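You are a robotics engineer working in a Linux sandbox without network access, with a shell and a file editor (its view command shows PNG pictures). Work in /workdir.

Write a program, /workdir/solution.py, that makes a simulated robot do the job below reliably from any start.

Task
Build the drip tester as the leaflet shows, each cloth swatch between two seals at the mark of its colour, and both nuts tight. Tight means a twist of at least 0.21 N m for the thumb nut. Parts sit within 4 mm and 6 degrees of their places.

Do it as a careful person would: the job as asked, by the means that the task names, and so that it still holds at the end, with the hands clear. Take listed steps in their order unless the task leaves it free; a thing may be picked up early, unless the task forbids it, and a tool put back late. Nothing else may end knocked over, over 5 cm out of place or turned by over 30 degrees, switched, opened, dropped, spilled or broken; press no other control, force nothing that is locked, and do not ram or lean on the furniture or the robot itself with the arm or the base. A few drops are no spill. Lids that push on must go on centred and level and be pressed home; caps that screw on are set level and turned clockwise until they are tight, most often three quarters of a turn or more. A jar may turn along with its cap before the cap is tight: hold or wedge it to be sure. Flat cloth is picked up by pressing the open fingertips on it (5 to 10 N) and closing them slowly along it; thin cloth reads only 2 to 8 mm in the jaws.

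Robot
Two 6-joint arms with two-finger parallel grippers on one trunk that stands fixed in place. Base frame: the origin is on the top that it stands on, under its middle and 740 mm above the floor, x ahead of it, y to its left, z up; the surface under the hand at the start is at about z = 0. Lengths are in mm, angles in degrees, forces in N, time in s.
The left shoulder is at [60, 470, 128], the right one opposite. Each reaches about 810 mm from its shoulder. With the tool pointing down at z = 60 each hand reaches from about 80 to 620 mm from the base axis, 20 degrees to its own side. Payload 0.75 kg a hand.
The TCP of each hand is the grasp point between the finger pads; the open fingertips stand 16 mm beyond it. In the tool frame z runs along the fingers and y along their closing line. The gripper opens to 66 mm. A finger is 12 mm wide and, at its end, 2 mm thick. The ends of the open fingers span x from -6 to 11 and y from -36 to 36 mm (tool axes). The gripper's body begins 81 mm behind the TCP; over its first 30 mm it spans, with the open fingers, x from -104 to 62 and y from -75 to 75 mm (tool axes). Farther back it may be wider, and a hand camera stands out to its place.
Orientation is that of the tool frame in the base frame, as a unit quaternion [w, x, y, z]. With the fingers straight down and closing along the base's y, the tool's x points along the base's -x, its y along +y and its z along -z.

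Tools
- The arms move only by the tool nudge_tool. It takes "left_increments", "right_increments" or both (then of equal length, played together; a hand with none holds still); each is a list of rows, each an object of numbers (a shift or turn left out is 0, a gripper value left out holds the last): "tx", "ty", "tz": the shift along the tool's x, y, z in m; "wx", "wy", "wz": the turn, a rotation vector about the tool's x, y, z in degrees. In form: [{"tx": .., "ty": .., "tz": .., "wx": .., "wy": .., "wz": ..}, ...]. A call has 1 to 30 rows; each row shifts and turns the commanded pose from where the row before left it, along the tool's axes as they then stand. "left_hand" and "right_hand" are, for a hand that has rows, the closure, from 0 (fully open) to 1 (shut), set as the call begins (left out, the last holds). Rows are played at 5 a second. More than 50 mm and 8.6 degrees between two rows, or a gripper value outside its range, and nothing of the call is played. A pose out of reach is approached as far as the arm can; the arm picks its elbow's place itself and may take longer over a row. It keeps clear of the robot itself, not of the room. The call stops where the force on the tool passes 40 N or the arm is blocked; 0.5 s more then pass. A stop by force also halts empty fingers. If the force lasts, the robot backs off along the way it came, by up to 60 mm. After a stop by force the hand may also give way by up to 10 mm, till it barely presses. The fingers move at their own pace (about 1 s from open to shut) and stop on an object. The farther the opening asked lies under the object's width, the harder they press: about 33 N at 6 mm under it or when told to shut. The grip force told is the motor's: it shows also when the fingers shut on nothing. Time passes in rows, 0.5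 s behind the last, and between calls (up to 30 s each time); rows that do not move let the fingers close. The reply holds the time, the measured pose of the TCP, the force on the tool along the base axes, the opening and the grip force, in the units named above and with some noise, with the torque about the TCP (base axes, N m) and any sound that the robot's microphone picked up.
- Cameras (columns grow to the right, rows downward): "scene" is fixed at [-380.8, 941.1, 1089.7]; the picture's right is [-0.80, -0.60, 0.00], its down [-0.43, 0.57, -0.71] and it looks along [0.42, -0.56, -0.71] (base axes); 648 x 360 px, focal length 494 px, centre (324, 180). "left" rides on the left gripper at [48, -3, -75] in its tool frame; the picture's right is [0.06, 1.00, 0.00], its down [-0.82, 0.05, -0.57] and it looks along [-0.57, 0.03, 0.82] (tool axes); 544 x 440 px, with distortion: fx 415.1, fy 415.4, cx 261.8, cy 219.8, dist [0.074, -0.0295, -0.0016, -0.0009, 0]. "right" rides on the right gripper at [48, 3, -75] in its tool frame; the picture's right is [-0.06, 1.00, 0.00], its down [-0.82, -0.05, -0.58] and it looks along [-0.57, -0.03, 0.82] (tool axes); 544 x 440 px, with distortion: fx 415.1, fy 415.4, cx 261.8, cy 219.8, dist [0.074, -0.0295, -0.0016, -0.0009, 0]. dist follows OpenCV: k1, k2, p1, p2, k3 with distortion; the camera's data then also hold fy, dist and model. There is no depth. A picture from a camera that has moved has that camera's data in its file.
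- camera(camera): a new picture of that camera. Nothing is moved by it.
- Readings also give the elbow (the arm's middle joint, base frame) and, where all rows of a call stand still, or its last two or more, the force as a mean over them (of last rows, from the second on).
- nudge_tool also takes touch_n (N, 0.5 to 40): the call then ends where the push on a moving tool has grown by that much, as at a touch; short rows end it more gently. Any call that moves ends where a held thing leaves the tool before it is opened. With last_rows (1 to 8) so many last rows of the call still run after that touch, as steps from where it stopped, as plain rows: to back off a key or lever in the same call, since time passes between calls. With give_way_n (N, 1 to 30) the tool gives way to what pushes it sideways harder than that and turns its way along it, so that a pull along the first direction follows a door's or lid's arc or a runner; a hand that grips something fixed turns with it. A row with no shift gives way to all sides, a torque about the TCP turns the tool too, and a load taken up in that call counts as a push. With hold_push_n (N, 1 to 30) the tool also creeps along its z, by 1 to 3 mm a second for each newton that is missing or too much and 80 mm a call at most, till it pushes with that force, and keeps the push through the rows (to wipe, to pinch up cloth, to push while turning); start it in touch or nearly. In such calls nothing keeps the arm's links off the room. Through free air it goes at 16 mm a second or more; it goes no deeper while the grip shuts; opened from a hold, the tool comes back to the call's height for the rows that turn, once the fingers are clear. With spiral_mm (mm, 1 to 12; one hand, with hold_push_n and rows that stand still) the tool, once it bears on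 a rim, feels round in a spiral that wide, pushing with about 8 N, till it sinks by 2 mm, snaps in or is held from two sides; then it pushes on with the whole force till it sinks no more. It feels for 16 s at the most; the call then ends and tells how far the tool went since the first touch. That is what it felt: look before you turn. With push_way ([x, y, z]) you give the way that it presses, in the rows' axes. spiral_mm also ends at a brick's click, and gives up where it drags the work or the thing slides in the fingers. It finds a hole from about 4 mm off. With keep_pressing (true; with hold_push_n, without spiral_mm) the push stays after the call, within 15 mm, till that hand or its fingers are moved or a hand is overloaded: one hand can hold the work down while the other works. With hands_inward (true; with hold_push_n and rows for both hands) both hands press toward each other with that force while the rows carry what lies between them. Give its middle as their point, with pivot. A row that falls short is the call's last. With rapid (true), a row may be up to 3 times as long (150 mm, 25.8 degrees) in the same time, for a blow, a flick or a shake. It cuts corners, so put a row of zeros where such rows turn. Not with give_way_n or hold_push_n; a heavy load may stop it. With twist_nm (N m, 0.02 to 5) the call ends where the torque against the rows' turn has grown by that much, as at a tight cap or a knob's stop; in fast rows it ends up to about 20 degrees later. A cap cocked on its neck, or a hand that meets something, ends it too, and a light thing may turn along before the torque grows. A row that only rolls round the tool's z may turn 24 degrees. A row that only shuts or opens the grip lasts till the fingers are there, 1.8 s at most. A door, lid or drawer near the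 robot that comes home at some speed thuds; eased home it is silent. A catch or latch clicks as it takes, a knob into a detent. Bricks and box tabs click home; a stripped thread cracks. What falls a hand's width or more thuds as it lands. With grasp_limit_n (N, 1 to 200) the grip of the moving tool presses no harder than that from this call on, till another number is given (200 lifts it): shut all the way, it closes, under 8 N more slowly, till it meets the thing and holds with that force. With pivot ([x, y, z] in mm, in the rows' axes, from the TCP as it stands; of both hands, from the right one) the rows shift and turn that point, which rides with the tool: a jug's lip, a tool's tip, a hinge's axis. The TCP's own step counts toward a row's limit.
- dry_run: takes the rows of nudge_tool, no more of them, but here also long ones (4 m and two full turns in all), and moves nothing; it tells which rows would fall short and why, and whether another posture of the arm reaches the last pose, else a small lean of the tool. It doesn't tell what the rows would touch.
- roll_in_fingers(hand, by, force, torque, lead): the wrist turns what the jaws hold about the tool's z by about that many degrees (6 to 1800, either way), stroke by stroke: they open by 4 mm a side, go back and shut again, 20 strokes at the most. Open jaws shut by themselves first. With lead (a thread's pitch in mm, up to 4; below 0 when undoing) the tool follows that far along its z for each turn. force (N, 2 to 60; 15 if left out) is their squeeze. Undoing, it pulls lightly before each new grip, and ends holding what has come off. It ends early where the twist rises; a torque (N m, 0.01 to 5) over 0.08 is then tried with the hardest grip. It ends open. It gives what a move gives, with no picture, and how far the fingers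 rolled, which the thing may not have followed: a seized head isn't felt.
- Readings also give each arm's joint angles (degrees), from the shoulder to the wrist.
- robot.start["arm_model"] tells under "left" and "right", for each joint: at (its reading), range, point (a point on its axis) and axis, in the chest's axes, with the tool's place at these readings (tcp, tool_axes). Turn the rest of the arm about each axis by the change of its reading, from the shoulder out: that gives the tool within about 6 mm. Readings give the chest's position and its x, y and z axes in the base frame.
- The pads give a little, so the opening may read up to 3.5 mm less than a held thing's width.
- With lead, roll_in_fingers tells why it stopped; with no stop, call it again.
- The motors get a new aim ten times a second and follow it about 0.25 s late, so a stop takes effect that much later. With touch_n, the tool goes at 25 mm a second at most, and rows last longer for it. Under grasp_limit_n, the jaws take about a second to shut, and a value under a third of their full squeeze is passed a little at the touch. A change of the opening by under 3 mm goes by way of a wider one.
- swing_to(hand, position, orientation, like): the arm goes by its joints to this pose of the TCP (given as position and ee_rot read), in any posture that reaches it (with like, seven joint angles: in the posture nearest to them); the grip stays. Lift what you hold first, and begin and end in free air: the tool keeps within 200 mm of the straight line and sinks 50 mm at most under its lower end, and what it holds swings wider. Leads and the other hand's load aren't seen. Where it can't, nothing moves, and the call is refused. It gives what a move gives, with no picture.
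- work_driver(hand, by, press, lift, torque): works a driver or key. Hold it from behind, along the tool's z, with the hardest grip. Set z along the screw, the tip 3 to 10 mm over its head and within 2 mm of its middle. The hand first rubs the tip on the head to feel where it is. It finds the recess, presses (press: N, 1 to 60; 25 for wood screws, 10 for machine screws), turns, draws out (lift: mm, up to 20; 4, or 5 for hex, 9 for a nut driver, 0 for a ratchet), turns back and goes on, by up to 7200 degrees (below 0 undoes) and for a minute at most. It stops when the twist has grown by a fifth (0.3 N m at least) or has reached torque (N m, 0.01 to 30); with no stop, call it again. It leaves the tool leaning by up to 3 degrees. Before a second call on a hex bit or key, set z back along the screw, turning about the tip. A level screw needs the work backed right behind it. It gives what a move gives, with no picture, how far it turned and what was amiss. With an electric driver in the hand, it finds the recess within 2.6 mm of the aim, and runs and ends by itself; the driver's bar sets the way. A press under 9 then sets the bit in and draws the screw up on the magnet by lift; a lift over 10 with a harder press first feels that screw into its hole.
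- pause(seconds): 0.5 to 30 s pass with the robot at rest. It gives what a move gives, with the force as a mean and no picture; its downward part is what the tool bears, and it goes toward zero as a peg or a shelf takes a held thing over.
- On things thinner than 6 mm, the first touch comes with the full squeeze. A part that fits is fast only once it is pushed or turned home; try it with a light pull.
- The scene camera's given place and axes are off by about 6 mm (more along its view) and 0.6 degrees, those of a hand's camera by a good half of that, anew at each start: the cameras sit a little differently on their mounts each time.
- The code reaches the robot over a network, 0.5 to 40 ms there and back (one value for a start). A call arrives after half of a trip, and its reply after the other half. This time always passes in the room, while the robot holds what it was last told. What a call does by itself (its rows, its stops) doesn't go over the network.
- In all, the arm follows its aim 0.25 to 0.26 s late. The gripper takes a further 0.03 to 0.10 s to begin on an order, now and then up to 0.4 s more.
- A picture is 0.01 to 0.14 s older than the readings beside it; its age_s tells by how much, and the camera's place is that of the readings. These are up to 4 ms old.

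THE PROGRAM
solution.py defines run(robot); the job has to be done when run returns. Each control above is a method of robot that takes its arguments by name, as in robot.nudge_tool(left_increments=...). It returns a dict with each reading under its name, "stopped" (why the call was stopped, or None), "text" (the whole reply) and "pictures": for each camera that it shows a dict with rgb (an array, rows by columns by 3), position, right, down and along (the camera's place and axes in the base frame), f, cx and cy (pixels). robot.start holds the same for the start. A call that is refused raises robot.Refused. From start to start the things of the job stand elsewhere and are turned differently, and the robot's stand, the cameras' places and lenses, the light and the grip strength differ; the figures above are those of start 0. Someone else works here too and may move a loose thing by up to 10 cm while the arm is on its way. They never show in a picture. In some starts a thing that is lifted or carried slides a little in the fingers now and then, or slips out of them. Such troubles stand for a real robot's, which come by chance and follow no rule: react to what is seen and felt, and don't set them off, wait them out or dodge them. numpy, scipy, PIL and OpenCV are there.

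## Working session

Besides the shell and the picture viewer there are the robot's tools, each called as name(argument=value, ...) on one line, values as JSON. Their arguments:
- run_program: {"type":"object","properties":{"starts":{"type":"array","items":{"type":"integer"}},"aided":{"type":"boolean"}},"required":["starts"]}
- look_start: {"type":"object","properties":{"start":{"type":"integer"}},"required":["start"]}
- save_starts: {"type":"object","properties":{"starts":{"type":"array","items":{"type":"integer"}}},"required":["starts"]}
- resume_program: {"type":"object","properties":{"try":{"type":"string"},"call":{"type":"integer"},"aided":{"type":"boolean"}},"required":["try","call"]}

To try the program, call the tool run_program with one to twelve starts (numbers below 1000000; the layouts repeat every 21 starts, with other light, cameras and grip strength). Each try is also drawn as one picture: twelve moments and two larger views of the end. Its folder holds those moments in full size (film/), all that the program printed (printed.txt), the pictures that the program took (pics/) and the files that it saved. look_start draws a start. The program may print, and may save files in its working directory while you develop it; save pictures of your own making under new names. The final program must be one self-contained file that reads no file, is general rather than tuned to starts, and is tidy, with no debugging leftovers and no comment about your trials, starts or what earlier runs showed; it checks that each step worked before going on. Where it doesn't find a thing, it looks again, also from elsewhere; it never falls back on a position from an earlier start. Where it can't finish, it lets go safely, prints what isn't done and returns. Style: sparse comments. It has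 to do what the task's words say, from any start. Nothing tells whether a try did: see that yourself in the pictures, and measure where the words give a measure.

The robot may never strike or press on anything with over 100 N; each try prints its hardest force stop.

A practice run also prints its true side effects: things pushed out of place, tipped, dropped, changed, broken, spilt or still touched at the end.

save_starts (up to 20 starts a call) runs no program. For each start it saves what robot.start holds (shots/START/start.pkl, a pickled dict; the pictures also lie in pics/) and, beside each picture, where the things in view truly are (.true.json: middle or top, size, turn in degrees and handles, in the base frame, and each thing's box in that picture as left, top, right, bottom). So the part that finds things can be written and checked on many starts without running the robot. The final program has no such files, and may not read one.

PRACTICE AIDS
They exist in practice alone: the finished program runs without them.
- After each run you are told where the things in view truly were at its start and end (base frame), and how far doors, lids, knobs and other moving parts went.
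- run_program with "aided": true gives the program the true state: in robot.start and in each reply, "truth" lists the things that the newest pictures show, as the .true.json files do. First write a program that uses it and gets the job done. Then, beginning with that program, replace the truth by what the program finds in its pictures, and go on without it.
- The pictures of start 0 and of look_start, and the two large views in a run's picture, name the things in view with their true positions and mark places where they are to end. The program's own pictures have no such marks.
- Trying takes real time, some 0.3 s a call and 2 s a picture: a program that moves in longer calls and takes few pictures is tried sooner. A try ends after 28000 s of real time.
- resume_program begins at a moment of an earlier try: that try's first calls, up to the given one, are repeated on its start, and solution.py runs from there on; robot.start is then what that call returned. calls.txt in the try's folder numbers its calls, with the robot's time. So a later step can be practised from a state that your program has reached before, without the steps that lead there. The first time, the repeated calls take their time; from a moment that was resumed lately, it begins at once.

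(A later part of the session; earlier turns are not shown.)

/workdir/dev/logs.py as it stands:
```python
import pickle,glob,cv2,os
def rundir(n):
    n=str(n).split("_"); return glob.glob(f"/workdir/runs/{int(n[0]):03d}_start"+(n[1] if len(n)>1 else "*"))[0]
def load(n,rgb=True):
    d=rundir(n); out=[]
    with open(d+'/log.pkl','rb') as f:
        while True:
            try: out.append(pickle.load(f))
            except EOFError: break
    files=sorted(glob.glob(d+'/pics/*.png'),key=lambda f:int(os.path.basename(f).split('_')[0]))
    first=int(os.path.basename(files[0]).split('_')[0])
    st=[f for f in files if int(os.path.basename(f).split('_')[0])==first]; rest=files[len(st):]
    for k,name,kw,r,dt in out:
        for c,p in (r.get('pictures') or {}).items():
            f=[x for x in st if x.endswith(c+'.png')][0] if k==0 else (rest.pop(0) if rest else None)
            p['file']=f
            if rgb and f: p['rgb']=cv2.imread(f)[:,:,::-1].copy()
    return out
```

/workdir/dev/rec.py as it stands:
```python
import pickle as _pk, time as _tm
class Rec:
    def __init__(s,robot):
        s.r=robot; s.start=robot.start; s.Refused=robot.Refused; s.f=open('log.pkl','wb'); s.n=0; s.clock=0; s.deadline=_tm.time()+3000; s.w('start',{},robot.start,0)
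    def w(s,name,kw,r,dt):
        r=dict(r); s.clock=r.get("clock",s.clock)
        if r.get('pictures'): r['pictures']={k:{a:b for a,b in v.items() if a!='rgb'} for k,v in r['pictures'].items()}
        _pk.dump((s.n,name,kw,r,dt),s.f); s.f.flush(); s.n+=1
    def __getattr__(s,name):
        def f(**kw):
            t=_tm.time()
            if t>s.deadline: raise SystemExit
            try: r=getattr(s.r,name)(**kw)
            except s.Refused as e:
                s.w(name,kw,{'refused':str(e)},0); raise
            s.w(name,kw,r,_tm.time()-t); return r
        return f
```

```bash
cd /workdir && cat src/h_job.py
```

```text
# --------------------------------------------------------------------- job

SURVEY = [(400, 82), (400, 58), (400, 34), (400, 10), (400, -14), (150, -20), (150, 25), (150, 70)]
STROKE, TWIST, THREAD = 163.0, 0.26, 8.0
PATIENCE = 20


class Seat:
    """Where a thing belongs on its support, or on the table. It is guided over the last `depth` mm."""

    def __init__(self, kind, under, place, depth=0.0, play=2.0):
        self.kind, self.under, self.place, self.depth, self.play = kind, under, place, depth, play
        self.thing, self.done, self.guides = None, False, ()

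    @property
    def support(self):
        return self.under.thing if isinstance(self.under, Seat) else self.under

    @property
    def pose(self):
        pose = self.support.pose @ self.place if self.support else self.place
        if self.guides:
            a, b = (apply(inv(pose) @ seat.thing.pose, seat.kind.height * UP) * [1, 1, 0] for seat in self.guides)
            pose = pose @ frame((a + b) / 2, rot_z(heading(b - a)))
        return pose

    def holds(self, thing):
        relative = inv(self.pose) @ thing.pose
        return (norm(relative[:2, 3]) < 3.5 and tipping(relative) < 7
                and -5 < relative[2, 3] < 4 + THREAD * (self.kind is NUT))

    def take(self, thing):
        """From now on the thing is believed to sit here; a nut has yet to be screwed down."""
        turn = 0.3 * (not self.kind.round)
        if not self.support:
            anchor = frame(self.place[:3, 3] * [1, 1, 0])
            thing.put(None, anchor, inv(anchor) @ self.place, [2, 2, 0, 0, 0, 6 * turn])
        elif self.kind is NUT:
            thing.put(self.support, shifted(self.place, THREAD * UP), frame(), [0.4, 0.4, 3, 0.3, 0.3, 0])
        else:
            thing.put(self.support, self.place, frame(), np.array([0.7, 0.7, 0.3, 0.5, 0.5, turn]) * self.play)
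        self.thing, self.done, thing.askew = thing, self.kind is not NUT, tipping(self.place) > 1


def seats_on(under, kinds, x, z, entry, play):
    return [Seat(kind, under, frame([end * x, 0, z]), entry - z, play) for kind, end in zip(kinds, ENDS)]


def leaflet_steps(base):
    lower = seats_on(base, [LOWER], 0, FLOOR + 50, ROD_TOP, 1.7)
    upper = seats_on(base, [UPPER], 0, FLOOR + 84.5, ROD_TOP, 1.6)
    tubes = seats_on(upper[0], [TUBE] * 2, STATION, 10, 28, 1.3)
    yoke = seats_on(upper[0], [YOKE], 0, 120, 130, 1.0)
    yoke[0].guides = tubes
    return [seats_on(base, [SLEEVE] * 2, ROD, FLOOR, ROD_TOP, 1.3),
            seats_on(base, [CUP] * 2, STATION, FLOOR + 1, FLOOR + 5, 2.0),
            lower,
            seats_on(lower[0], [SEAL] * 2, STATION, 10, 29.7, 0.7),
            seats_on(lower[0], [BLUE_HOOP, ORANGE_HOOP], STATION, 18, 29.7, 0.7),
            seats_on(lower[0], [SEAL] * 2, STATION, 26, 29.7, 0.7),
            upper,
            seats_on(base, [NUT] * 2, ROD, FLOOR + 95, ROD_TOP, 1.0),
            tubes,
            yoke,
            seats_on(yoke[0], [FUNNEL] * 2, STATION, 1.5, 17, 2.0)]


class Job:
    def __init__(self, robot):
        self.world, self.steps = World(), None
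        self.arms = [Arm(robot, self.world.belief, name) for name in SIDE]
        self.working, self.view, self.shunted = None, None, collections.Counter()

    # Moving and looking

    def rest_pose(self, arm, radius=300, inward=0, tilt=0):
        azimuth = SIDE[arm.name] * inward
        return tool_pose(SHOULDER[arm.name] * [1, 1, 0] + rot_z(azimuth) @ [radius, 0, 260], azimuth, tilt)

    def look(self, arm):
        self.view = arm.picture()
        self.world.see(self.view)

    def travel(self, arm, pose, opening=OPEN):
        if self.working not in (arm, None):
            self.park()
        self.working = arm
        goal = arm.joints_for(pose)
        if goal is None:
            raise Trouble("out of reach")
        if not arm.aim_known:
            arm.renew_aim()
        arm.follow(route(arm, Room(self.world), goal), **({} if arm.held else arm.closure(opening)))

    def park(self):
        if self.working:
            self.travel(self.working, self.rest_pose(self.working))
        self.working = None

    def survey(self):
        views = []
        for arm in self.arms:
            arm.renew_aim()
            arm.follow([inverse(arm.name, self.rest_pose(arm))])
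        for arm in self.arms:
            taken = []
            for radius, inward in SURVEY:
                arm.follow([inverse(arm.name, self.rest_pose(arm, radius, inward, -13))])
                taken.append(arm.picture())
            arm.follow([inverse(arm.name, self.rest_pose(arm))])
            self.world.calibrate(arm, taken)
            views += taken
        postures = [arm.q for arm in self.arms]
        self.world.survey(views)
        for arm, q in zip(self.arms, postures):
            arm.q = q

    def examine(self, point, tried):
        """Looks down on a point, from a pose unlike those already tried."""
        ways = []
        for arm, tilt, turn, height in itertools.product(self.arms, (0, 20, 40), (0, -40, 40), (220, 290)):
            rotation = tool_pose(point, heading(point - SHOULDER[arm.name]) + turn, tilt)[:3, :3]
            sight = rotation @ [-0.42, 0, 0.9]
            pose = frame(point + sight * (height - 0.5 * point[2]) / sight[2], rotation)
            cost = strain(arm.joints_for(pose))
            if cost is not None and all(norm(pose[:3, 3] - other[:3, 3]) > 45 for other in tried):
                cost += tilt / 20 + abs(turn) / 40 + height / 100 + (arm is not self.working) + 4 * bool(arm.held)
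                ways.append((cost, arm, pose))
        room = Room(self.world)
        for _, arm, pose in sorted(ways, key=lambda way: way[0]):
            if room.admits(arm, pose, 30):
                tried.append(pose)
                try:
                    self.travel(arm, pose)
                except Trouble:
                    return self.recover()
                return self.look(arm)

    def search(self, kinds, rounds):
        """Looks round where things of these kinds were last seen, then so many times all over the table."""
        gone = [thing.pose[:3, 3] * [1, 1, 0] for kind in kinds for thing in self.world.all_of(kind) if thing.lost]
        points = [point + rot_z(turn) @ [far, 0, 0] for point in gone for far, turn in
                  [(0, 0), (90, 0), (90, 120), (90, 240), (0, 0), (140, 60), (140, 180), (140, 300)]]
        grid = [np.array([x, y, 0.0]) for x in (60, 250, 440, 620) for y in range(-600, 601, 200)]
        points += sorted(grid, key=lambda point: min([norm(point - place) for place in gone] or [point[1]])) * rounds
        tried = []
        for point in points:
            if set(kinds) & set(self.world.missing()):
                self.examine(point, tried)

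    def peek(self, arm, hover, thing, tried):
        """Looks past what the hand holds at the thing under it."""
        room, ways = Room(self.world), []
        for back, aside in itertools.product((0, 60, 120), (-70, 0, 70)):
            pose = shifted(hover, rot_z(heading(hover[:3, 0])) @ [back, aside, 5])
            if (back, aside) not in tried and room.admits(arm, pose, 15):
                insight = self.world.insight(self.view, arm.joints_for(pose), thing)
                ways.append((np.hypot(back, aside) / 10 - min(insight, 40), back, aside, pose))
        if ways:
            _, back, aside, pose = cheapest(ways)
            tried.append((back, aside))
            self.travel(arm, pose)
            self.look(arm)

    # Handling

    def pick(self, thing, transfer):
        arm, kind, start = transfer.arm, thing.kind, thing.pose
        clear = overlap(kind, transfer.relative)

        def target(back):
            return backed(thing.pose @ frame(rotation=rot_z(transfer.turn)) @ inv(transfer.relative), back)

        planned = target(0)
        self.world.failed.append(planned)
        for move, back in ((lambda pose: self.travel(arm, pose, kind.opening), HOVER), (arm.straight, 8)):
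            move(target(clear + back))
            self.look(arm)
            if thing.lost or norm(step_between(planned, target(0)) / np.repeat([18, 12], 3)) > 1:
                self.world.failed.pop()
                raise Trouble(f"the {kind.name} is not where it was")
        arm.straight(target(clear + 2), stride=5)
        arm.settle(target(clear + 2), PAD, [1.8, 1.8, 4, 2, 2, 2])
        arm.straight(target(0), stride=8)
        arm.settle(target(0), PAD, [2, 2, 1.5, 2, 2, 2], tries=2)
        if norm(arm.miss(target(0), PAD)[:3]) > 6:
            raise Trouble(f"the fingers don't get to the {kind.name}")
        relative = inv(arm.pose) @ thing.pose
        arm.jaws(0)
        if not arm.grips(kind):
            raise Trouble(f"the fingers missed the {kind.name}")
        self.world.failed.pop()
        relative[1, 3] -= apply(relative, kind.grip * UP)[1]
        thing.put(arm, frame(PAD), frame(-PAD) @ relative, np.multiply([1, 0.3, 1, 1, 2, 1], 1 + thing.askew))
        arm.held = thing
        arm.straight(shifted(arm.pose, LIFT * UP))

    def place(self, arm, seat):
        thing, kind, support = arm.held, arm.held.kind, seat.support
        turn = seat_turn(arm, Room(self.world), seat)[1]
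        if turn is None:
            raise Trouble(f"no way to set the {kind.name} down")
        start, offset, peeks = seat.pose, np.zeros(3), [(0, 0)]

        def target(rise):
            return shifted(seat.pose @ frame(rotation=rot_z(turn)), rise * UP + offset) @ inv(thing.pose) @ arm.pose

        def check():
            if support and (support.root.lost or norm(seat.pose[:3, 3] - start[:3, 3]) > 20):
                raise Trouble(f"the {support.root.kind.name} is not where it was")

        self.travel(arm, target(seat.depth + LIFT))
        self.look(arm)
        check()
        hidden = support and ((support.root.agreement or 0) < 0.7 or self.world.insight(self.view, arm.q, support.root) < 6)
        across = 1.1 if support else 3
        tolerances = [across, across, 4, 1.5, 1.5, 8 if kind.round else across / (kind.high[0] * DEG)]
        entered = max(seat.depth - 8, -3)
        for attempt in range(7):
            if support and (attempt in (2, 5) or hidden and not attempt):
                arm.straight(target(seat.depth + LIFT))
                self.peek(arm, target(seat.depth + LIFT), support.root, peeks)
                check()
                self.travel(arm, target(seat.depth + LIFT))
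            arm.straight(target(seat.depth + 11))
            self.look(arm)
            check()
            offset = rot_z(90 * attempt) @ [max(seat.play, 1.3) * (attempt > 2), 0, 0]
            arm.straight(target(seat.depth + 4), stride=5)
            arm.settle(target(seat.depth + 4), arm.load[1][:3, 3], tolerances)
            log("  homed", arm.miss(target(seat.depth + 4), arm.load[1][:3, 3]).round(2))
            arm.straight(target(entered), stride=4, touching=True)
            log("  rise", apply(inv(seat.pose), thing.pose[:3, 3]), entered)
            if thing.pose[2, 3] - seat.pose[2, 3] < (max(entered + 5, 2.3) if support else 6):
                break
        else:
            self.world.failed.append(target(0))
            arm.straight(target(seat.depth + LIFT))
            raise Trouble(f"the {kind.name} does not go in")
        offset = np.zeros(3)
        if entered > -3 and kind is not NUT:
            arm.straight(target(-3), stride=10, touching=True)
            log("  deep", apply(inv(seat.pose), thing.pose[:3, 3]))
        self.release(arm, seat)

    def release(self, arm, seat):
        thing, clear = arm.held, overlap(*arm.load)
        arm.relax()
        arm.jaws(thing.kind.width + 6)
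        arm.held = None
        seat.take(thing)
        if seat.support and thing.kind is NUT:
            return self.screw_down(arm, seat)
        arm.straight(backed(arm.pose, clear + HOVER))
        self.look(arm)

    def confirm(self, seat):
        """Checks by sight that a thing sits in its seat; if it doesn't, the seat is open again."""
        thing, tried = seat.thing, []
        for looks_left in (2, 1, 0):
            gone = thing.agreement is not None and thing.agreement < 0.3
            if not gone and seat.holds(thing):
                return
            if looks_left:
                self.examine(seat.pose[:3, 3], tried)
        thing.set_loose(lost=gone)
        seat.thing, seat.done = None, False
        raise Trouble(f"the {seat.kind.name} does not sit in its place")

    def screw_down(self, arm, seat):
        """Runs a nut down its rod in long strokes, then turns it slowly till it is tight."""
        opening, ahead = NUT.width + 12, SIDE[arm.name]

        def over(tips, yaw=None, x=0.0):
            yaw = heading(-arm.pose[:3, 0]) if yaw is None else yaw
            return tool_pose(apply(seat.pose, (16 + tips) * UP), yaw) @ frame([-x, 0, 0])

        def come_down(yaw, x):
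            arm.jaws(opening)
            arm.straight(shifted(arm.pose, 20 * UP))
            self.travel(arm, over(28, yaw, x), opening)
            self.look(arm)
            for tips, stride in ((17, 12), (4.5, 5)):
                arm.straight(over(tips, yaw, x), stride)
                arm.settle(over(tips, yaw, x), PAD, [1.5, 1.5, 1.5 + tips / 8, 1.5, 1.5, 9])

        outward = heading(seat.pose[:3, 3] - SHOULDER[arm.name])
        arm.jaws(opening)
        for _ in range(14):
            arm.roll(-ahead * STROKE, 23.5, opening)
            arm.settle(over(5.5), PAD, [1.8, 1.8, 2.5, 1.5, 1.5, 9])
            seated = arm.roll(ahead * STROKE, 23.5, 0, twist_nm=0.15)
            log("  stroke", seated, arm.q[5], arm.width, apply(inv(arm.pose), seat.pose[:3, 3]))
            if seated:
                break
            if not arm.grips(NUT):
                come_down(outward, 0)
        seat.thing.put(seat.support, seat.place, frame(), [0.4, 0.4, 2, 0.3, 0.3, 0])
        for twist in np.linspace(TWIST, 0.22, 4):
            come_down(outward + 30, 2.5)
            tight = arm.roll(arm.aim[5] + ahead * 60, 3, 0, twist_nm=twist, pivot=[2.5, 0, 0]) and arm.grips(NUT)
            log("  tight", tight, twist, arm.q[5], arm.width, apply(inv(arm.pose), seat.pose[:3, 3]))
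            if tight:
                break
        arm.jaws(opening)
        arm.straight(shifted(arm.pose, 35 * UP))
        self.look(arm)
        if not tight:
            raise Trouble("the nut is not tight")
        seat.done = True

    def recover(self):
        """Finds out whether the hand still holds its thing, and gets it clear."""
        arm = self.working
        if arm is None:
            return
        if arm.held and not arm.grips(arm.held.kind):
            arm.held.set_loose(lost=True)
            arm.held = None
        if not arm.held:
            arm.jaws(arm.width + 10)
        if Room(self.world).clearance(arm, arm.pose, arm.q, arm.width, arm.load) < 15:
            for pose in [backed(arm.pose, 45)] * (not arm.held) + [shifted(arm.pose, 30 * UP), backed(arm.pose, 20)]:
                with contextlib.suppress(Trouble):
                    return arm.straight(pose)

    # Choosing

    def loose(self, kind):
        return [thing for thing in self.world.all_of(kind)
                if not thing.root.lost and thing.parent in (None, *self.world.all_of(BLOCK))]

    def spots(self, thing, room, badness, count=5):
        """Free places to set a thing down, the best first."""
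        kind, base = thing.kind, self.world.all_of(BASE)[0]
        turned = rot_z(0 if kind.round else heading(base.pose[:3, 0]))
        ranked = []
        for point in sorted((np.array([x, y, 0.0]) for x in range(60, 620, 20) for y in range(-600, 601, 20)), key=badness):
            place = frame(point, turned)
            gap = room.gap_around(kind, place) if self.world.on_table(apply(place, kind.shape.cloud), 30) else 0
            if gap > 12:
                ranked.append((badness(point) + 3 * max(0, 45 - gap), place))
            if len(ranked) == 20 * count:
                break
        places = []
        for _, place in sorted(ranked, key=lambda pair: pair[0]):
            if len(places) < count and all(norm(place[:3, 3] - other[:3, 3]) > 35 for other in places):
                places.append(place)
        if kind.rests and tipping(thing.pose) > 30:
            lying = [frame(place[:3, 3], rot_z(heading(shoulder - place[:3, 3]))) @ kind.resting(kind.rests[0])
                     for place in places[:3] for shoulder in SHOULDER.values()]
            places += [place for place in lying if room.gap_around(kind, place) > 12]
        holes = [seat for block in self.loose(BLOCK) for seat in seats_on(block, [FUNNEL] * 2, STATION, 10.5, 26, 2.0)
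                 if kind is FUNNEL and thing.parent is not block and room.gap_around(kind, seat.pose, above=30) > 5]
        return holes + [Seat(kind, None, place) for place in places]

    def spots_near(self, thing, room, count=5):
        here = thing.pose[:3, 3]
        return self.spots(thing, room, lambda p: abs(norm(p - here) - 130) / 3
                          + abs(min(norm(p - shoulder) for shoulder in SHOULDER.values()) - 400) / 2, count)

    def ways_to(self, thing, seat, room):
        """Moves (cost, thing, transfer, seat) that take a thing to its seat or to a place on the way."""
        transfer = best_transfer(self.arms, room, thing.kind, thing.pose, seat)
        yield transfer.cost, thing, transfer, seat
        between = self.spots(thing, room, lambda p: max(norm(p - s) for s in SHOULDER.values()) + max(0, 170 - norm(p)))
        for spot in between + (self.spots_near(thing, room) if tipping(thing.pose) > 30 else []):
            transfer = best_transfer(self.arms, room, thing.kind, thing.pose, spot)
            if transfer.arm:
                onward = best_transfer(self.arms, room, thing.kind, spot.pose, seat)
                yield 4 + transfer.cost / 2 + onward.cost + 3 * (thing.kind is FUNNEL and not spot.support), thing, transfer, spot

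    def choose_top(self, thing, seat):
        """Either end of a lying thing with like ends will do for its top; takes the handier one."""
        offsets, costs = (thing.offset, thing.offset @ frame(thing.kind.height * UP, rot_y(180))), []
        for thing.offset in offsets:
            costs.append(cheapest(self.ways_to(thing, seat, Room(self.world, [thing])))[0])
        thing.offset = offsets[np.argmin(costs)]

    def next_move(self, seats):
        """The thing to take, how, and where to: its seat, a place on the way, or out of another's way."""
        base = self.world.all_of(BASE)[0]
        options = [(thing, seat) for seat in seats for thing in self.loose(seat.kind)]
        options = [(thing, seat) for thing, seat in options if shadow_gap(BASE, base.pose, thing.pose[None, :3, 3]) < 10] or options
        for thing, seat in dict(options).items():
            if thing.kind in REVERSIBLE and tipping(thing.pose) > 60:
                self.choose_top(thing, seat)
        ways = [self.ways_to(thing, seat, Room(self.world, [thing])) for thing, seat in options]
        best = cheapest([next(way) for way in ways])
        if best[0] > 9:
            best = cheapest([best, *itertools.chain(*ways)])
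        if best[0] < 16:
            return best[1:]
        hindrances = []
        for (thing, seat), kind in itertools.product(options, KINDS):
            for other in self.loose(kind) if kind.width else ():
                gap = min(shadow_gap(thing.kind, pose, apply(other.pose, kind.shape.cloud)) for pose in (thing.pose, seat.pose))
                if other is not thing and gap < 30 + kind.height / 2 and self.shunted[other] < 2:
                    cost = cheapest(self.ways_to(thing, seat, Room(self.world, [thing, other])))[0]
                    hindrances.append((min(cost, 40) + gap / 20, other))
        for cost, other in sorted(hindrances, key=lambda pair: pair[0]):
            room = Room(self.world, [other])
            for spot in self.spots_near(other, room) if cost + 5 < best[0] else ():
                transfer = best_transfer(self.arms, room, other.kind, other.pose, spot)
                if transfer.arm:
                    self.shunted[other] += 1
                    return other, transfer, spot
        if best[0] < np.inf:
            return best[1:]
        tried = []
        for thing in 2 * list(dict(options)):
            self.examine(thing.pose[:3, 3], tried)
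        raise Trouble(f"the {seats[0].kind.name} can't be got at")

    def put_down(self, arm, seats):
        """Takes what a hand holds to one of the seats, or else to a free place."""
        room = Room(self.world)
        own = [seat for seat in seats if seat.kind is arm.held.kind and not seat.thing]
        cost, seat = cheapest([(np.inf, None)] + [(seat_turn(arm, room, seat)[0], seat) for seat in own])
        if cost == np.inf:
            spots = self.spots_near(arm.held, room, 25)
            cost, seat = cheapest([(seat_turn(arm, room, spot)[0] + k / 4, spot) for k, spot in enumerate(spots)])
        self.place(arm, seat)

    def find(self, kind):
        self.search([kind], rounds=0 if self.loose(kind) else 2)
        if not self.loose(kind):
            raise Defeat(f"no {kind.name} is to be found")

    def advance(self, step, afresh):
        """Makes one move toward filling the seats of a step."""
        self.find(BASE)
        seats = [seat for seat in step if not seat.done]
        for arm in self.arms:
            if arm.held:
                return self.put_down(arm, [] if afresh else seats)
        for seat in seats:
            if seat.thing:
                return self.screw_down(min(self.arms, key=lambda arm: norm(seat.pose[:3, 3] - SHOULDER[arm.name])), seat)
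        for kind in dict.fromkeys(seat.kind for seat in seats):
            self.find(kind)
        for seat in seats:
            for thing in filter(seat.holds, self.loose(seat.kind)):
                return seat.take(thing)
        thing, transfer, seat = self.next_move(seats)
        self.pick(thing, transfer)
        self.place(transfer.arm, seat)

    def build(self):
        if not self.steps:
            self.survey()
            self.search([kind for kind in KINDS if kind is not BLOCK], rounds=1)
            self.find(BASE)
            self.steps = leaflet_steps(self.loose(BASE)[0])
        for step in self.steps:
            moves, troubles = 0, []
            while not all(seat.done for seat in step):
                moves += 1
                if moves > PATIENCE:
                    raise Defeat("; ".join(dict.fromkeys(troubles)) or "too many moves")
                try:
                    self.advance(step, afresh=len(troubles) % 2 == 0)
                    for seat in step:
                        if seat.done and seat.kind is not NUT:
                            self.confirm(seat)
                except Trouble as trouble:
                    troubles.append(str(trouble))
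                    self.recover()

    def withdraw(self):
        """Sets down whatever is held, and takes the hands out of the way."""
        for _ in range(4):
            try:
                for arm in self.arms:
                    if arm.held:
                        self.put_down(arm, [])
                return self.park()
            except Trouble:
                self.recover()


def run(robot):
    job = Job(robot)
    try:
        job.build()
    except (Defeat, Trouble) as reason:
        undone = [seat.kind.name for step in job.steps or () for seat in step if not seat.done]
        print(f"Not finished: {reason}. Still to be built in: {', '.join(undone) or 'all parts'}.")
    job.withdraw()
```

```bash
cd /workdir && cat dev/harness.py dev/p1.py dev/lib.py dev/ov.py
```

```text
"""dev wrapper: logging, overlays, checkpoints. config in /workdir/dev/cfg.json"""
import json,os,io,traceback,functools,random
import lib
from lib import *
from rec import Rec
KN={k.name:k for k in KINDS}
class P(pickle.Pickler):
    def persistent_id(s,o):
        if isinstance(o,Kind): return o.name
        if isinstance(o,Rec): return 'robot'
    def reducer_override(s,o):
        if isinstance(o,View):
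            d=dict(o.__dict__,image=None,suits=None); return (object.__new__,(View,),d)
        return NotImplemented
class U(pickle.Unpickler):
    robot=None
    def persistent_load(s,i): return s.robot if i=='robot' else KN[i]
def restore(f,robot=None):
    u=U(open(f,'rb')); u.robot=robot; return u.load()
def run(robot):
    cfg=json.load(open('/workdir/dev/cfg.json')); cv2.setNumThreads(1)
    R=Rec(robot); out=open('trace.txt','w'); t0=time.time(); os.makedirs('ov',exist_ok=True); os.makedirs('ck',exist_ok=True)
    R.deadline=t0+cfg.get('limit',2400)
    if cfg.get('resume'):
        job=restore(cfg['resume'],R); R.n=job._n
        for a in job.arms: a.read(robot.start) if a.name+'_position' in robot.start else 0
    else: job=Job(R)
    def log(*a): print('%4d'%(R.n-1),*a,file=out,flush=True)
    lib.log=log
    def wrap_(cls,name,after=None,before=None):
        f=getattr(cls,name)
        @functools.wraps(f)
        def g(s,*a,**k):
            if before: before(s,*a,**k)
            r=f(s,*a,**k)
            if after: after(r,s,*a,**k)
            return r
        setattr(cls,name,g)
    def ck(s,*a):
        s._n=R.n; P(open('ck/%04d.pkl'%(R.n-1),'wb')).dump(s)
    def nm(r,s,seats):
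        t,tr,seat=r; log('MOVE t=%.0f real=%.0f'%(R.clock,time.time()-t0),t.kind.name,t.pose[:3,3].round(),'tip %.0f'%tipping(t.pose),tr.arm.name,'cost %.1f tilt %.0f turn %d'%(tr.cost,angle_between(tr.relative[:3,2],-UP),tr.turn),'->',seat.support.kind.name if seat.support else 'table',seat.place[:3,3])
        if cfg.get('stop') and seat.support and t.kind.name==cfg['stop']: raise SystemExit
    wrap_(Job,'next_move',nm); wrap_(Job,'advance',None,lambda s,*a,**k:ck(s))
    def seen(r,w,v,*a):
        if not w.surveyed: return
        h=v.arm.held
        log('  look',' '.join('%s:%.2f%s'%(t.kind.name[:4],t.agreement,'?'*t.lost) for t in w.things if t.agreement is not None and (t.parent or t.agreement<.6 or t.kind is BASE or norm(t.pose[:3,3]-v.arm.pose[:3,3])<110)),('held '+str(w.belief.x[h.slot])) if h else '','B',*[b.pose[:2,3].round(1) for b in w.all_of(BASE)])
        cv2.imwrite('ov/%04d.jpg'%(R.n-1),overlay(w,v),[cv2.IMWRITE_JPEG_QUALITY,88])
    def pre(w,v,*a):
        if w.surveyed and (cfg.get('keep') or w.missing()): P(open('ck/see%04d.pkl'%(R.n-1),'wb')).dump((w,v.arm))
    wrap_(World,'see',seen,pre)
    def ad(r,w,v,kind,seeds):
        if r and w.surveyed: log('  FOUND',kind.name,[(t.pose[:3,3].round(),'tip %.0f'%tipping(t.pose),'%.2f'%t.agreement) for t in w.all_of(kind) if t.agreement is not None and not t.parent])
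    wrap_(World,'adopt',ad)
    def fol(r,a,path,*x,**k):
        if job.steps is None: return
        g=a.pose_at(path[-1]); log('  %s to'%a.name[0],g[:3,3].round(1),'miss',a.miss(g,PAD).round(1),'F',a.force.round())
    wrap_(Arm,'follow',fol)
    wrap_(Arm,'jaws',lambda r,a,w,**k:log('  jaws',w,'->',a.width,a.stopped or ''))
    for n in ('pick','place','release','park','recover','examine','screw_down','put_down','peek'):
        wrap_(Job,n,None,lambda s,*a,n=n,**k:log(' '+n))
    wrap_(Job,'release',lambda r,s,arm,seat,*a:log('  SEATED',seat.thing and step_between(seat.pose,seat.thing.pose).round(1),seat.thing and seat.thing.agreement))
    ti=Trouble.__init__
    nt=[0]; nd=[0]
    def tinit(s,*a):
        log('TROUBLE',*a); Exception.__init__(s,*a); nt[0]+=1
        if nt[0]>cfg.get('troubles',10)+nd[0]: raise SystemExit
    Trouble.__init__=tinit
    # practice drops: open the jaws during a carry
    drops=cfg.get('drops',{}); rng=random.Random(str(robot.start.get('left_position'))+str(cfg.get('seed',0))); armed=[0]; had=collections.Counter()
    def picked(r,s,thing,tr):
        n=thing.kind.name; armed[0]=had[n]<cfg.get('each',1) and rng.random()<drops.get(n,drops.get('all',0))
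    wrap_(Job,'pick',picked)
    send=Arm.send
    def send2(a,steps,**o):
        if not(armed[0] and a.held and len(steps)>6): return send(a,steps,**o)
        armed[0]=0; nd[0]+=1; had[a.held.kind.name]+=1; k=rng.randint(1,min(len(steps)-2,15)); send(a,steps[:k])
        if a.stopped: return
        send(a,steps[k:k+5],**a.closure(a.held.kind.width+7)); a.jaws(0); log('DROP',a.held.kind.name,k,len(steps),a.held.pose[:3,3].round()); a.forget_aim(); a.stopped='dropped'
    Arm.send=send2
    try:
        if cfg.get('exec'): exec(open(cfg['exec']).read(),dict(globals(),job=job,robot=R,log=log,t0=t0))
        else:
            try: job.build()
            except (Defeat,Trouble) as e: log('DEFEAT',e); print('defeat',str(e)[:100])
            job.withdraw()
    except SystemExit: log('exit')
    except Exception:
        log('CRASH',traceback.format_exc()); print(traceback.format_exc()[-300:])
    ck(job); log('END t=%.0f real=%.0f'%(R.clock,time.time()-t0)); print('real %.0f'%(time.time()-t0),'troubles',nt[0],'drops',nd[0],'open',[x.kind.name for st in job.steps or [] for x in st if not x.done][:2])
# offline plan check on survey logs
from v2 import *
class FR: pass
def mk(run):
    L=load(run); r=FR(); r.start=L[0][3]; job=Job(r); w=job.world; H={a.name:a for a in job.arms}; views=[]
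    for k,n,kw,rr,dt in L:
        if n=='nudge_tool': [a.read(rr) for a in job.arms]
        if n=='camera': views.append(View(rr['pictures'][kw['camera']],H[kw['camera']]))
    qs=[a.q for a in job.arms]
    for h in SIDE: w.calibrate(H[h],[v for v in views if v.arm is H[h]])
    w.survey(views)
    for a,q in zip(job.arms,qs): a.q=q; a.robot=None
    job.robot=None
    return job
Arm.allowed=lambda s,p: True
def one(run):
    import harness; cv2.setNumThreads(1); f='/workdir/tmp/job_%s.pkl'%run
    if not os.path.exists(f): harness.P(open(f,'wb')).dump(mk(run))
    job=harness.restore(f); job.world.failed=[]; job.shunted=collections.Counter(); job.steps=leaflet_steps(job.loose(BASE)[0]); out=[]; t0=time.time()
    for step in job.steps:
        while seats:=[s for s in step if not s.done]:
            try: t,tr,seat=job.next_move(seats)
            except Exception as e: out.append('FAIL %s %r'%(seats[0].kind.name,e)); break
            out.append('%s%s:%s%.0f/%.0f'%('' if seat.support and seat.support.kind is not BLOCK else '>>' if seat.support else '>',t.kind.name[:4],tr.arm.name[0],angle_between(tr.relative[:3,2],-UP),tr.cost))
            t.put(seat.support,seat.place,frame(),np.zeros(6)); seat.thing=t; seat.done=True
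            if len(out)>40: break
        if 'FAIL' in out[-1]: break
    return '%s %.0fs '%(run,time.time()-t0)+' '.join(out)
if __name__=='__main__':
    with mp.Pool(2) as p:
        for s in p.imap(one,sys.argv[1:]): print(s,flush=True)
import os,sys,glob,time,pickle; sys.path[:0]=['/workdir/dev','/workdir']
for f in sorted(glob.glob(os.environ.get('SRC','/workdir/src')+'/*.py')): exec(compile(open(f).read(),f,'exec'))
from logs import *
from mont import mont
np.set_printoptions(precision=2,suppress=True,linewidth=170)
def rpose(r,h):
    q=r[h+'_ee_rot']; return frame(r[h+'_position'],Rotation.from_quat([q[1],q[2],q[3],q[0]]).as_matrix())
NAME={'drip tester base':'base','white lower plate':'white plate','teal upper plate':'teal plate','tube yoke':'yoke','drip cup':'cup','spacer sleeve':'sleeve','rubber seal':'seal','blue swatch hoop':'blue hoop','orange swatch hoop':'orange hoop','water tube':'tube','funnel':'funnel'}
def overlay(w,v,z=2,text=True):
    im=cv2.resize((255*(np.clip(v.image,0,255)[:,:,::-1]/255.)**.8).astype(np.uint8),None,fx=z,fy=z,interpolation=cv2.INTER_CUBIC); C=v.arm.camera; lab=[]
    for t in w.things:
        e=w.edges(v,t)
        if not len(e[0]): continue
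        uv,n=v.trace(C,apply(t.pose,e[0]),e[1]@t.pose[:3,:3].T)
        for u,nn,s in zip(uv,n,e[2]):
            tt=np.array([-nn[1],nn[0]]); p=[tuple(((u+k*tt+.5)*z*16-8).astype(int).tolist()) for k in (-1,1)]; cv2.line(im,*p,(255,0,255) if t.lost else (0,0,255) if DISTINCT[tuple(s)] else (0,200,0),1,cv2.LINE_AA,4)
        lab.append((uv.mean(0),t.kind.name[:6]+(' %.2f'%t.agreement if t.agreement is not None else '')))
    im=cv2.rotate(im,cv2.ROTATE_180)
    if text:
        for u,s in lab: cv2.putText(im,s,tuple(((v.size-u)*z+[8,-14*z]).astype(int).tolist()),0,.3*z,(255,60,0),z//2+1 if z>2 else 1,cv2.LINE_AA)
    return im
def compare(w,truth):
    out=[]
    for t in w.things:
        c=apply(t.pose,t.kind.height/2*UP); d=[np.array(a['centre'][:2])-c[:2] for a in truth if NAME.get(a['name'])==t.kind.name]; d=min(d,key=norm) if d else None
        out.append('%s%s %s'%(t.kind.name,'?'*t.lost,('err %.1f %.1f'%tuple(d)) if d is not None and norm(d)<40 else 'at %.0f %.0f'%tuple(c[:2]))+(' tilt %.0f'%angle_between(t.pose[:3,2],UP) if t.pose[2,2]<.9999 else ''))
    return '; '.join(out)
import sys; sys.path[:0]=['/workdir','/workdir/dev']
from mont import *
from logs import rundir
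d=rundir(sys.argv[1]); cols=int(sys.argv[2]); sc=float(sys.argv[3])
mont([f'{d}/ov/{int(a):04d}.jpg' for a in sys.argv[4:]],cols,'/workdir/tmp/m.png',sc,sys.argv[4:])
```

```bash
cd /workdir && export OMP_NUM_THREADS=1 OPENBLAS_NUM_THREADS=1 && rm -f tmp/job_*.pkl && cat dev/v2.py | head -30 && time timeout 550 python dev/p1.py 8_0 8_1 8_4 8_6 8_10 8_11 17_12 17_13 2>&1 | cut -c1-700
```

```text
# survey evaluation over many logs: python v2.py 8_0 8_1 ...
from lib import *
import json,multiprocessing as mp,os
def truth_of(start):
    out=[]
    for f in glob.glob(f'/workdir/shots/{start%21}/pics/*.true.json'):
        d=json.load(open(f)); out+= d if isinstance(d,list) else d.get('things',d.get('truth'))
    return out
def views_of(run):
    L=load(run); w=World(); H={h:Hand(w.belief,h) for h in SIDE}; views=[]; last=L[0][3]; truth=[]
    for k,n,kw,r,dt in L:
        truth+=r.get('truth',[])
        if n=='nudge_tool': last=r
        if n=='camera' and kw['camera']!='scene':
            h=kw['camera']; H[h].q=inverse(h,rpose(last,h)); H[h].width=last[h+'_grip_width']
            v=View(r['pictures'][h],H[h]); v.k=k; views.append(v)
    views=views[:16]
    ok=[w.calibrate(H[h],[v for v in views if v.arm is H[h]][:8]) for h in SIDE]
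    return w,H,views,truth,ok
def one(run):
    cv2.setNumThreads(1)
    w,H,views,truth,ok=views_of(run); t=time.time()
    see=World.see; seen=set()
    def s2(s,*a): see(s,*a); seen.update(s.things)
    World.see=s2; w.survey(views); World.see=see; truth+=truth_of(int(run.split('_')[1])); tb=w.table.cloud
    out=[];errs=[]
    for th in w.things:
        c=apply(th.pose,th.kind.height/2*UP); d=[np.array(a['centre'][:2])-c[:2] for a in truth if NAME.get(a['name'])==th.kind.name]; d=min(d,key=norm) if d else None
        if d is not None and norm(d)<15 and not th.lost: errs.append(norm(d))
        elif th.kind not in (NUT,BLOCK,LEAFLET,FUNNEL,TUBE) or th.lost or len(w.all_of(th.kind))>th.kind.count: out.append('%s%s@%.0f,%.0f'%(th.kind.name,'?'*th.lost,*c[:2])+('/%.0f'%heading(th.pose[:,0]) if not th.kind.round else ''))
8_0 7s slee:l10/1 slee:r10/1 cup:l10/0 cup:l10/1 whit:l10/0 seal:l10/1 seal:l10/1 oran:r10/1 blue:r30/6 seal:l10/0 >>funn:l30/5 seal:l10/0 teal:r20/3 nut:r0/0 >nut:r10/0 nut:l0/0 tube:r20/3 tube:l20/3 yoke:r30/4 funn:l20/0 funn:l20/0
8_1 7s slee:l10/1 slee:l10/1 cup:l10/0 cup:l0/1 whit:l10/0 seal:l10/1 seal:l10/1 oran:r10/1 blue:r30/6 seal:l10/1 >>funn:l10/0 seal:l10/0 teal:l20/3 nut:r0/0 >nut:r10/0 nut:l0/0 tube:r20/3 FAIL tube ValueError('min() iterable argument is empty')
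8_4 11s slee:l10/1 >slee:l10/1 slee:r10/1 cup:l10/1 cup:l30/4 >whit:l10/0 whit:r10/1 seal:l10/2 seal:l30/7 blue:r10/1 oran:r10/1 seal:l10/2 >>funn:l10/0 seal:r10/1 teal:r10/0 nut:r0/0 nut:r0/0 tube:r0/0 tube:r0/1 yoke:r20/0 funn:l40/4 >funn:l10/0 funn:r20/0
8_6 13s slee:l10/1 slee:l40/8 cup:l10/1 cup:l20/2 whit:l20/3 seal:l10/1 seal:l20/4 oran:r10/1 blue:r10/1 seal:l10/0 >funn:l90/4 seal:l20/4 teal:r10/0 nut:r0/0 >nut:r10/0 nut:l0/0 tube:r0/0 tube:r10/2 yoke:r20/0 funn:l30/2 >funn:r80/1 funn:r30/1
8_10 8s slee:l10/1 slee:l20/2 cup:l10/0 cup:l10/1 whit:l10/0 seal:l10/1 seal:l10/1 oran:r10/1 blue:r10/3 seal:l10/0 seal:l10/0 teal:r10/0 nut:r0/0 >nut:r0/1 nut:l0/0 tube:r10/1 tube:r20/4 yoke:r20/1 funn:l20/1 funn:l20/2
8_11 7s slee:l10/1 slee:l30/5 cup:l10/0 cup:l10/1 whit:l10/0 seal:l10/1 seal:l10/1 blue:r10/1 oran:r10/1 seal:l10/1 >>funn:l10/0 seal:l10/1 teal:r10/0 nut:r0/0 >nut:r0/1 nut:l0/0 tube:r10/1 tube:r20/3 yoke:r20/1 funn:l20/0 funn:r30/1
multiprocessing.pool.RemoteTraceback: 
"""
Traceback (most recent call last):
  File "/workdir/dev/p1.py", line 19, in one
    job=harness.restore(f); job.world.failed=[]; job.shunted=collections.Counter(); job.steps=leaflet_steps(job.loose(BASE)[0]); out=[]; t0=time.time()
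                                                                                                            ~~~~~~~~~~~~~~~^^^
IndexError: list index out of range
"""

The above exception was the direct cause of the following exception:

Traceback (most recent call last):
  File "/workdir/dev/p1.py", line 31, in <module>
    for s in p.imap(one,sys.argv[1:]): print(s,flush=True)
             ~~~~~~^^^^^^^^^^^^^^^^^^
IndexError: list index out of range
real	3m29.288s
user	5m37.654s
sys	0m1.372s
```

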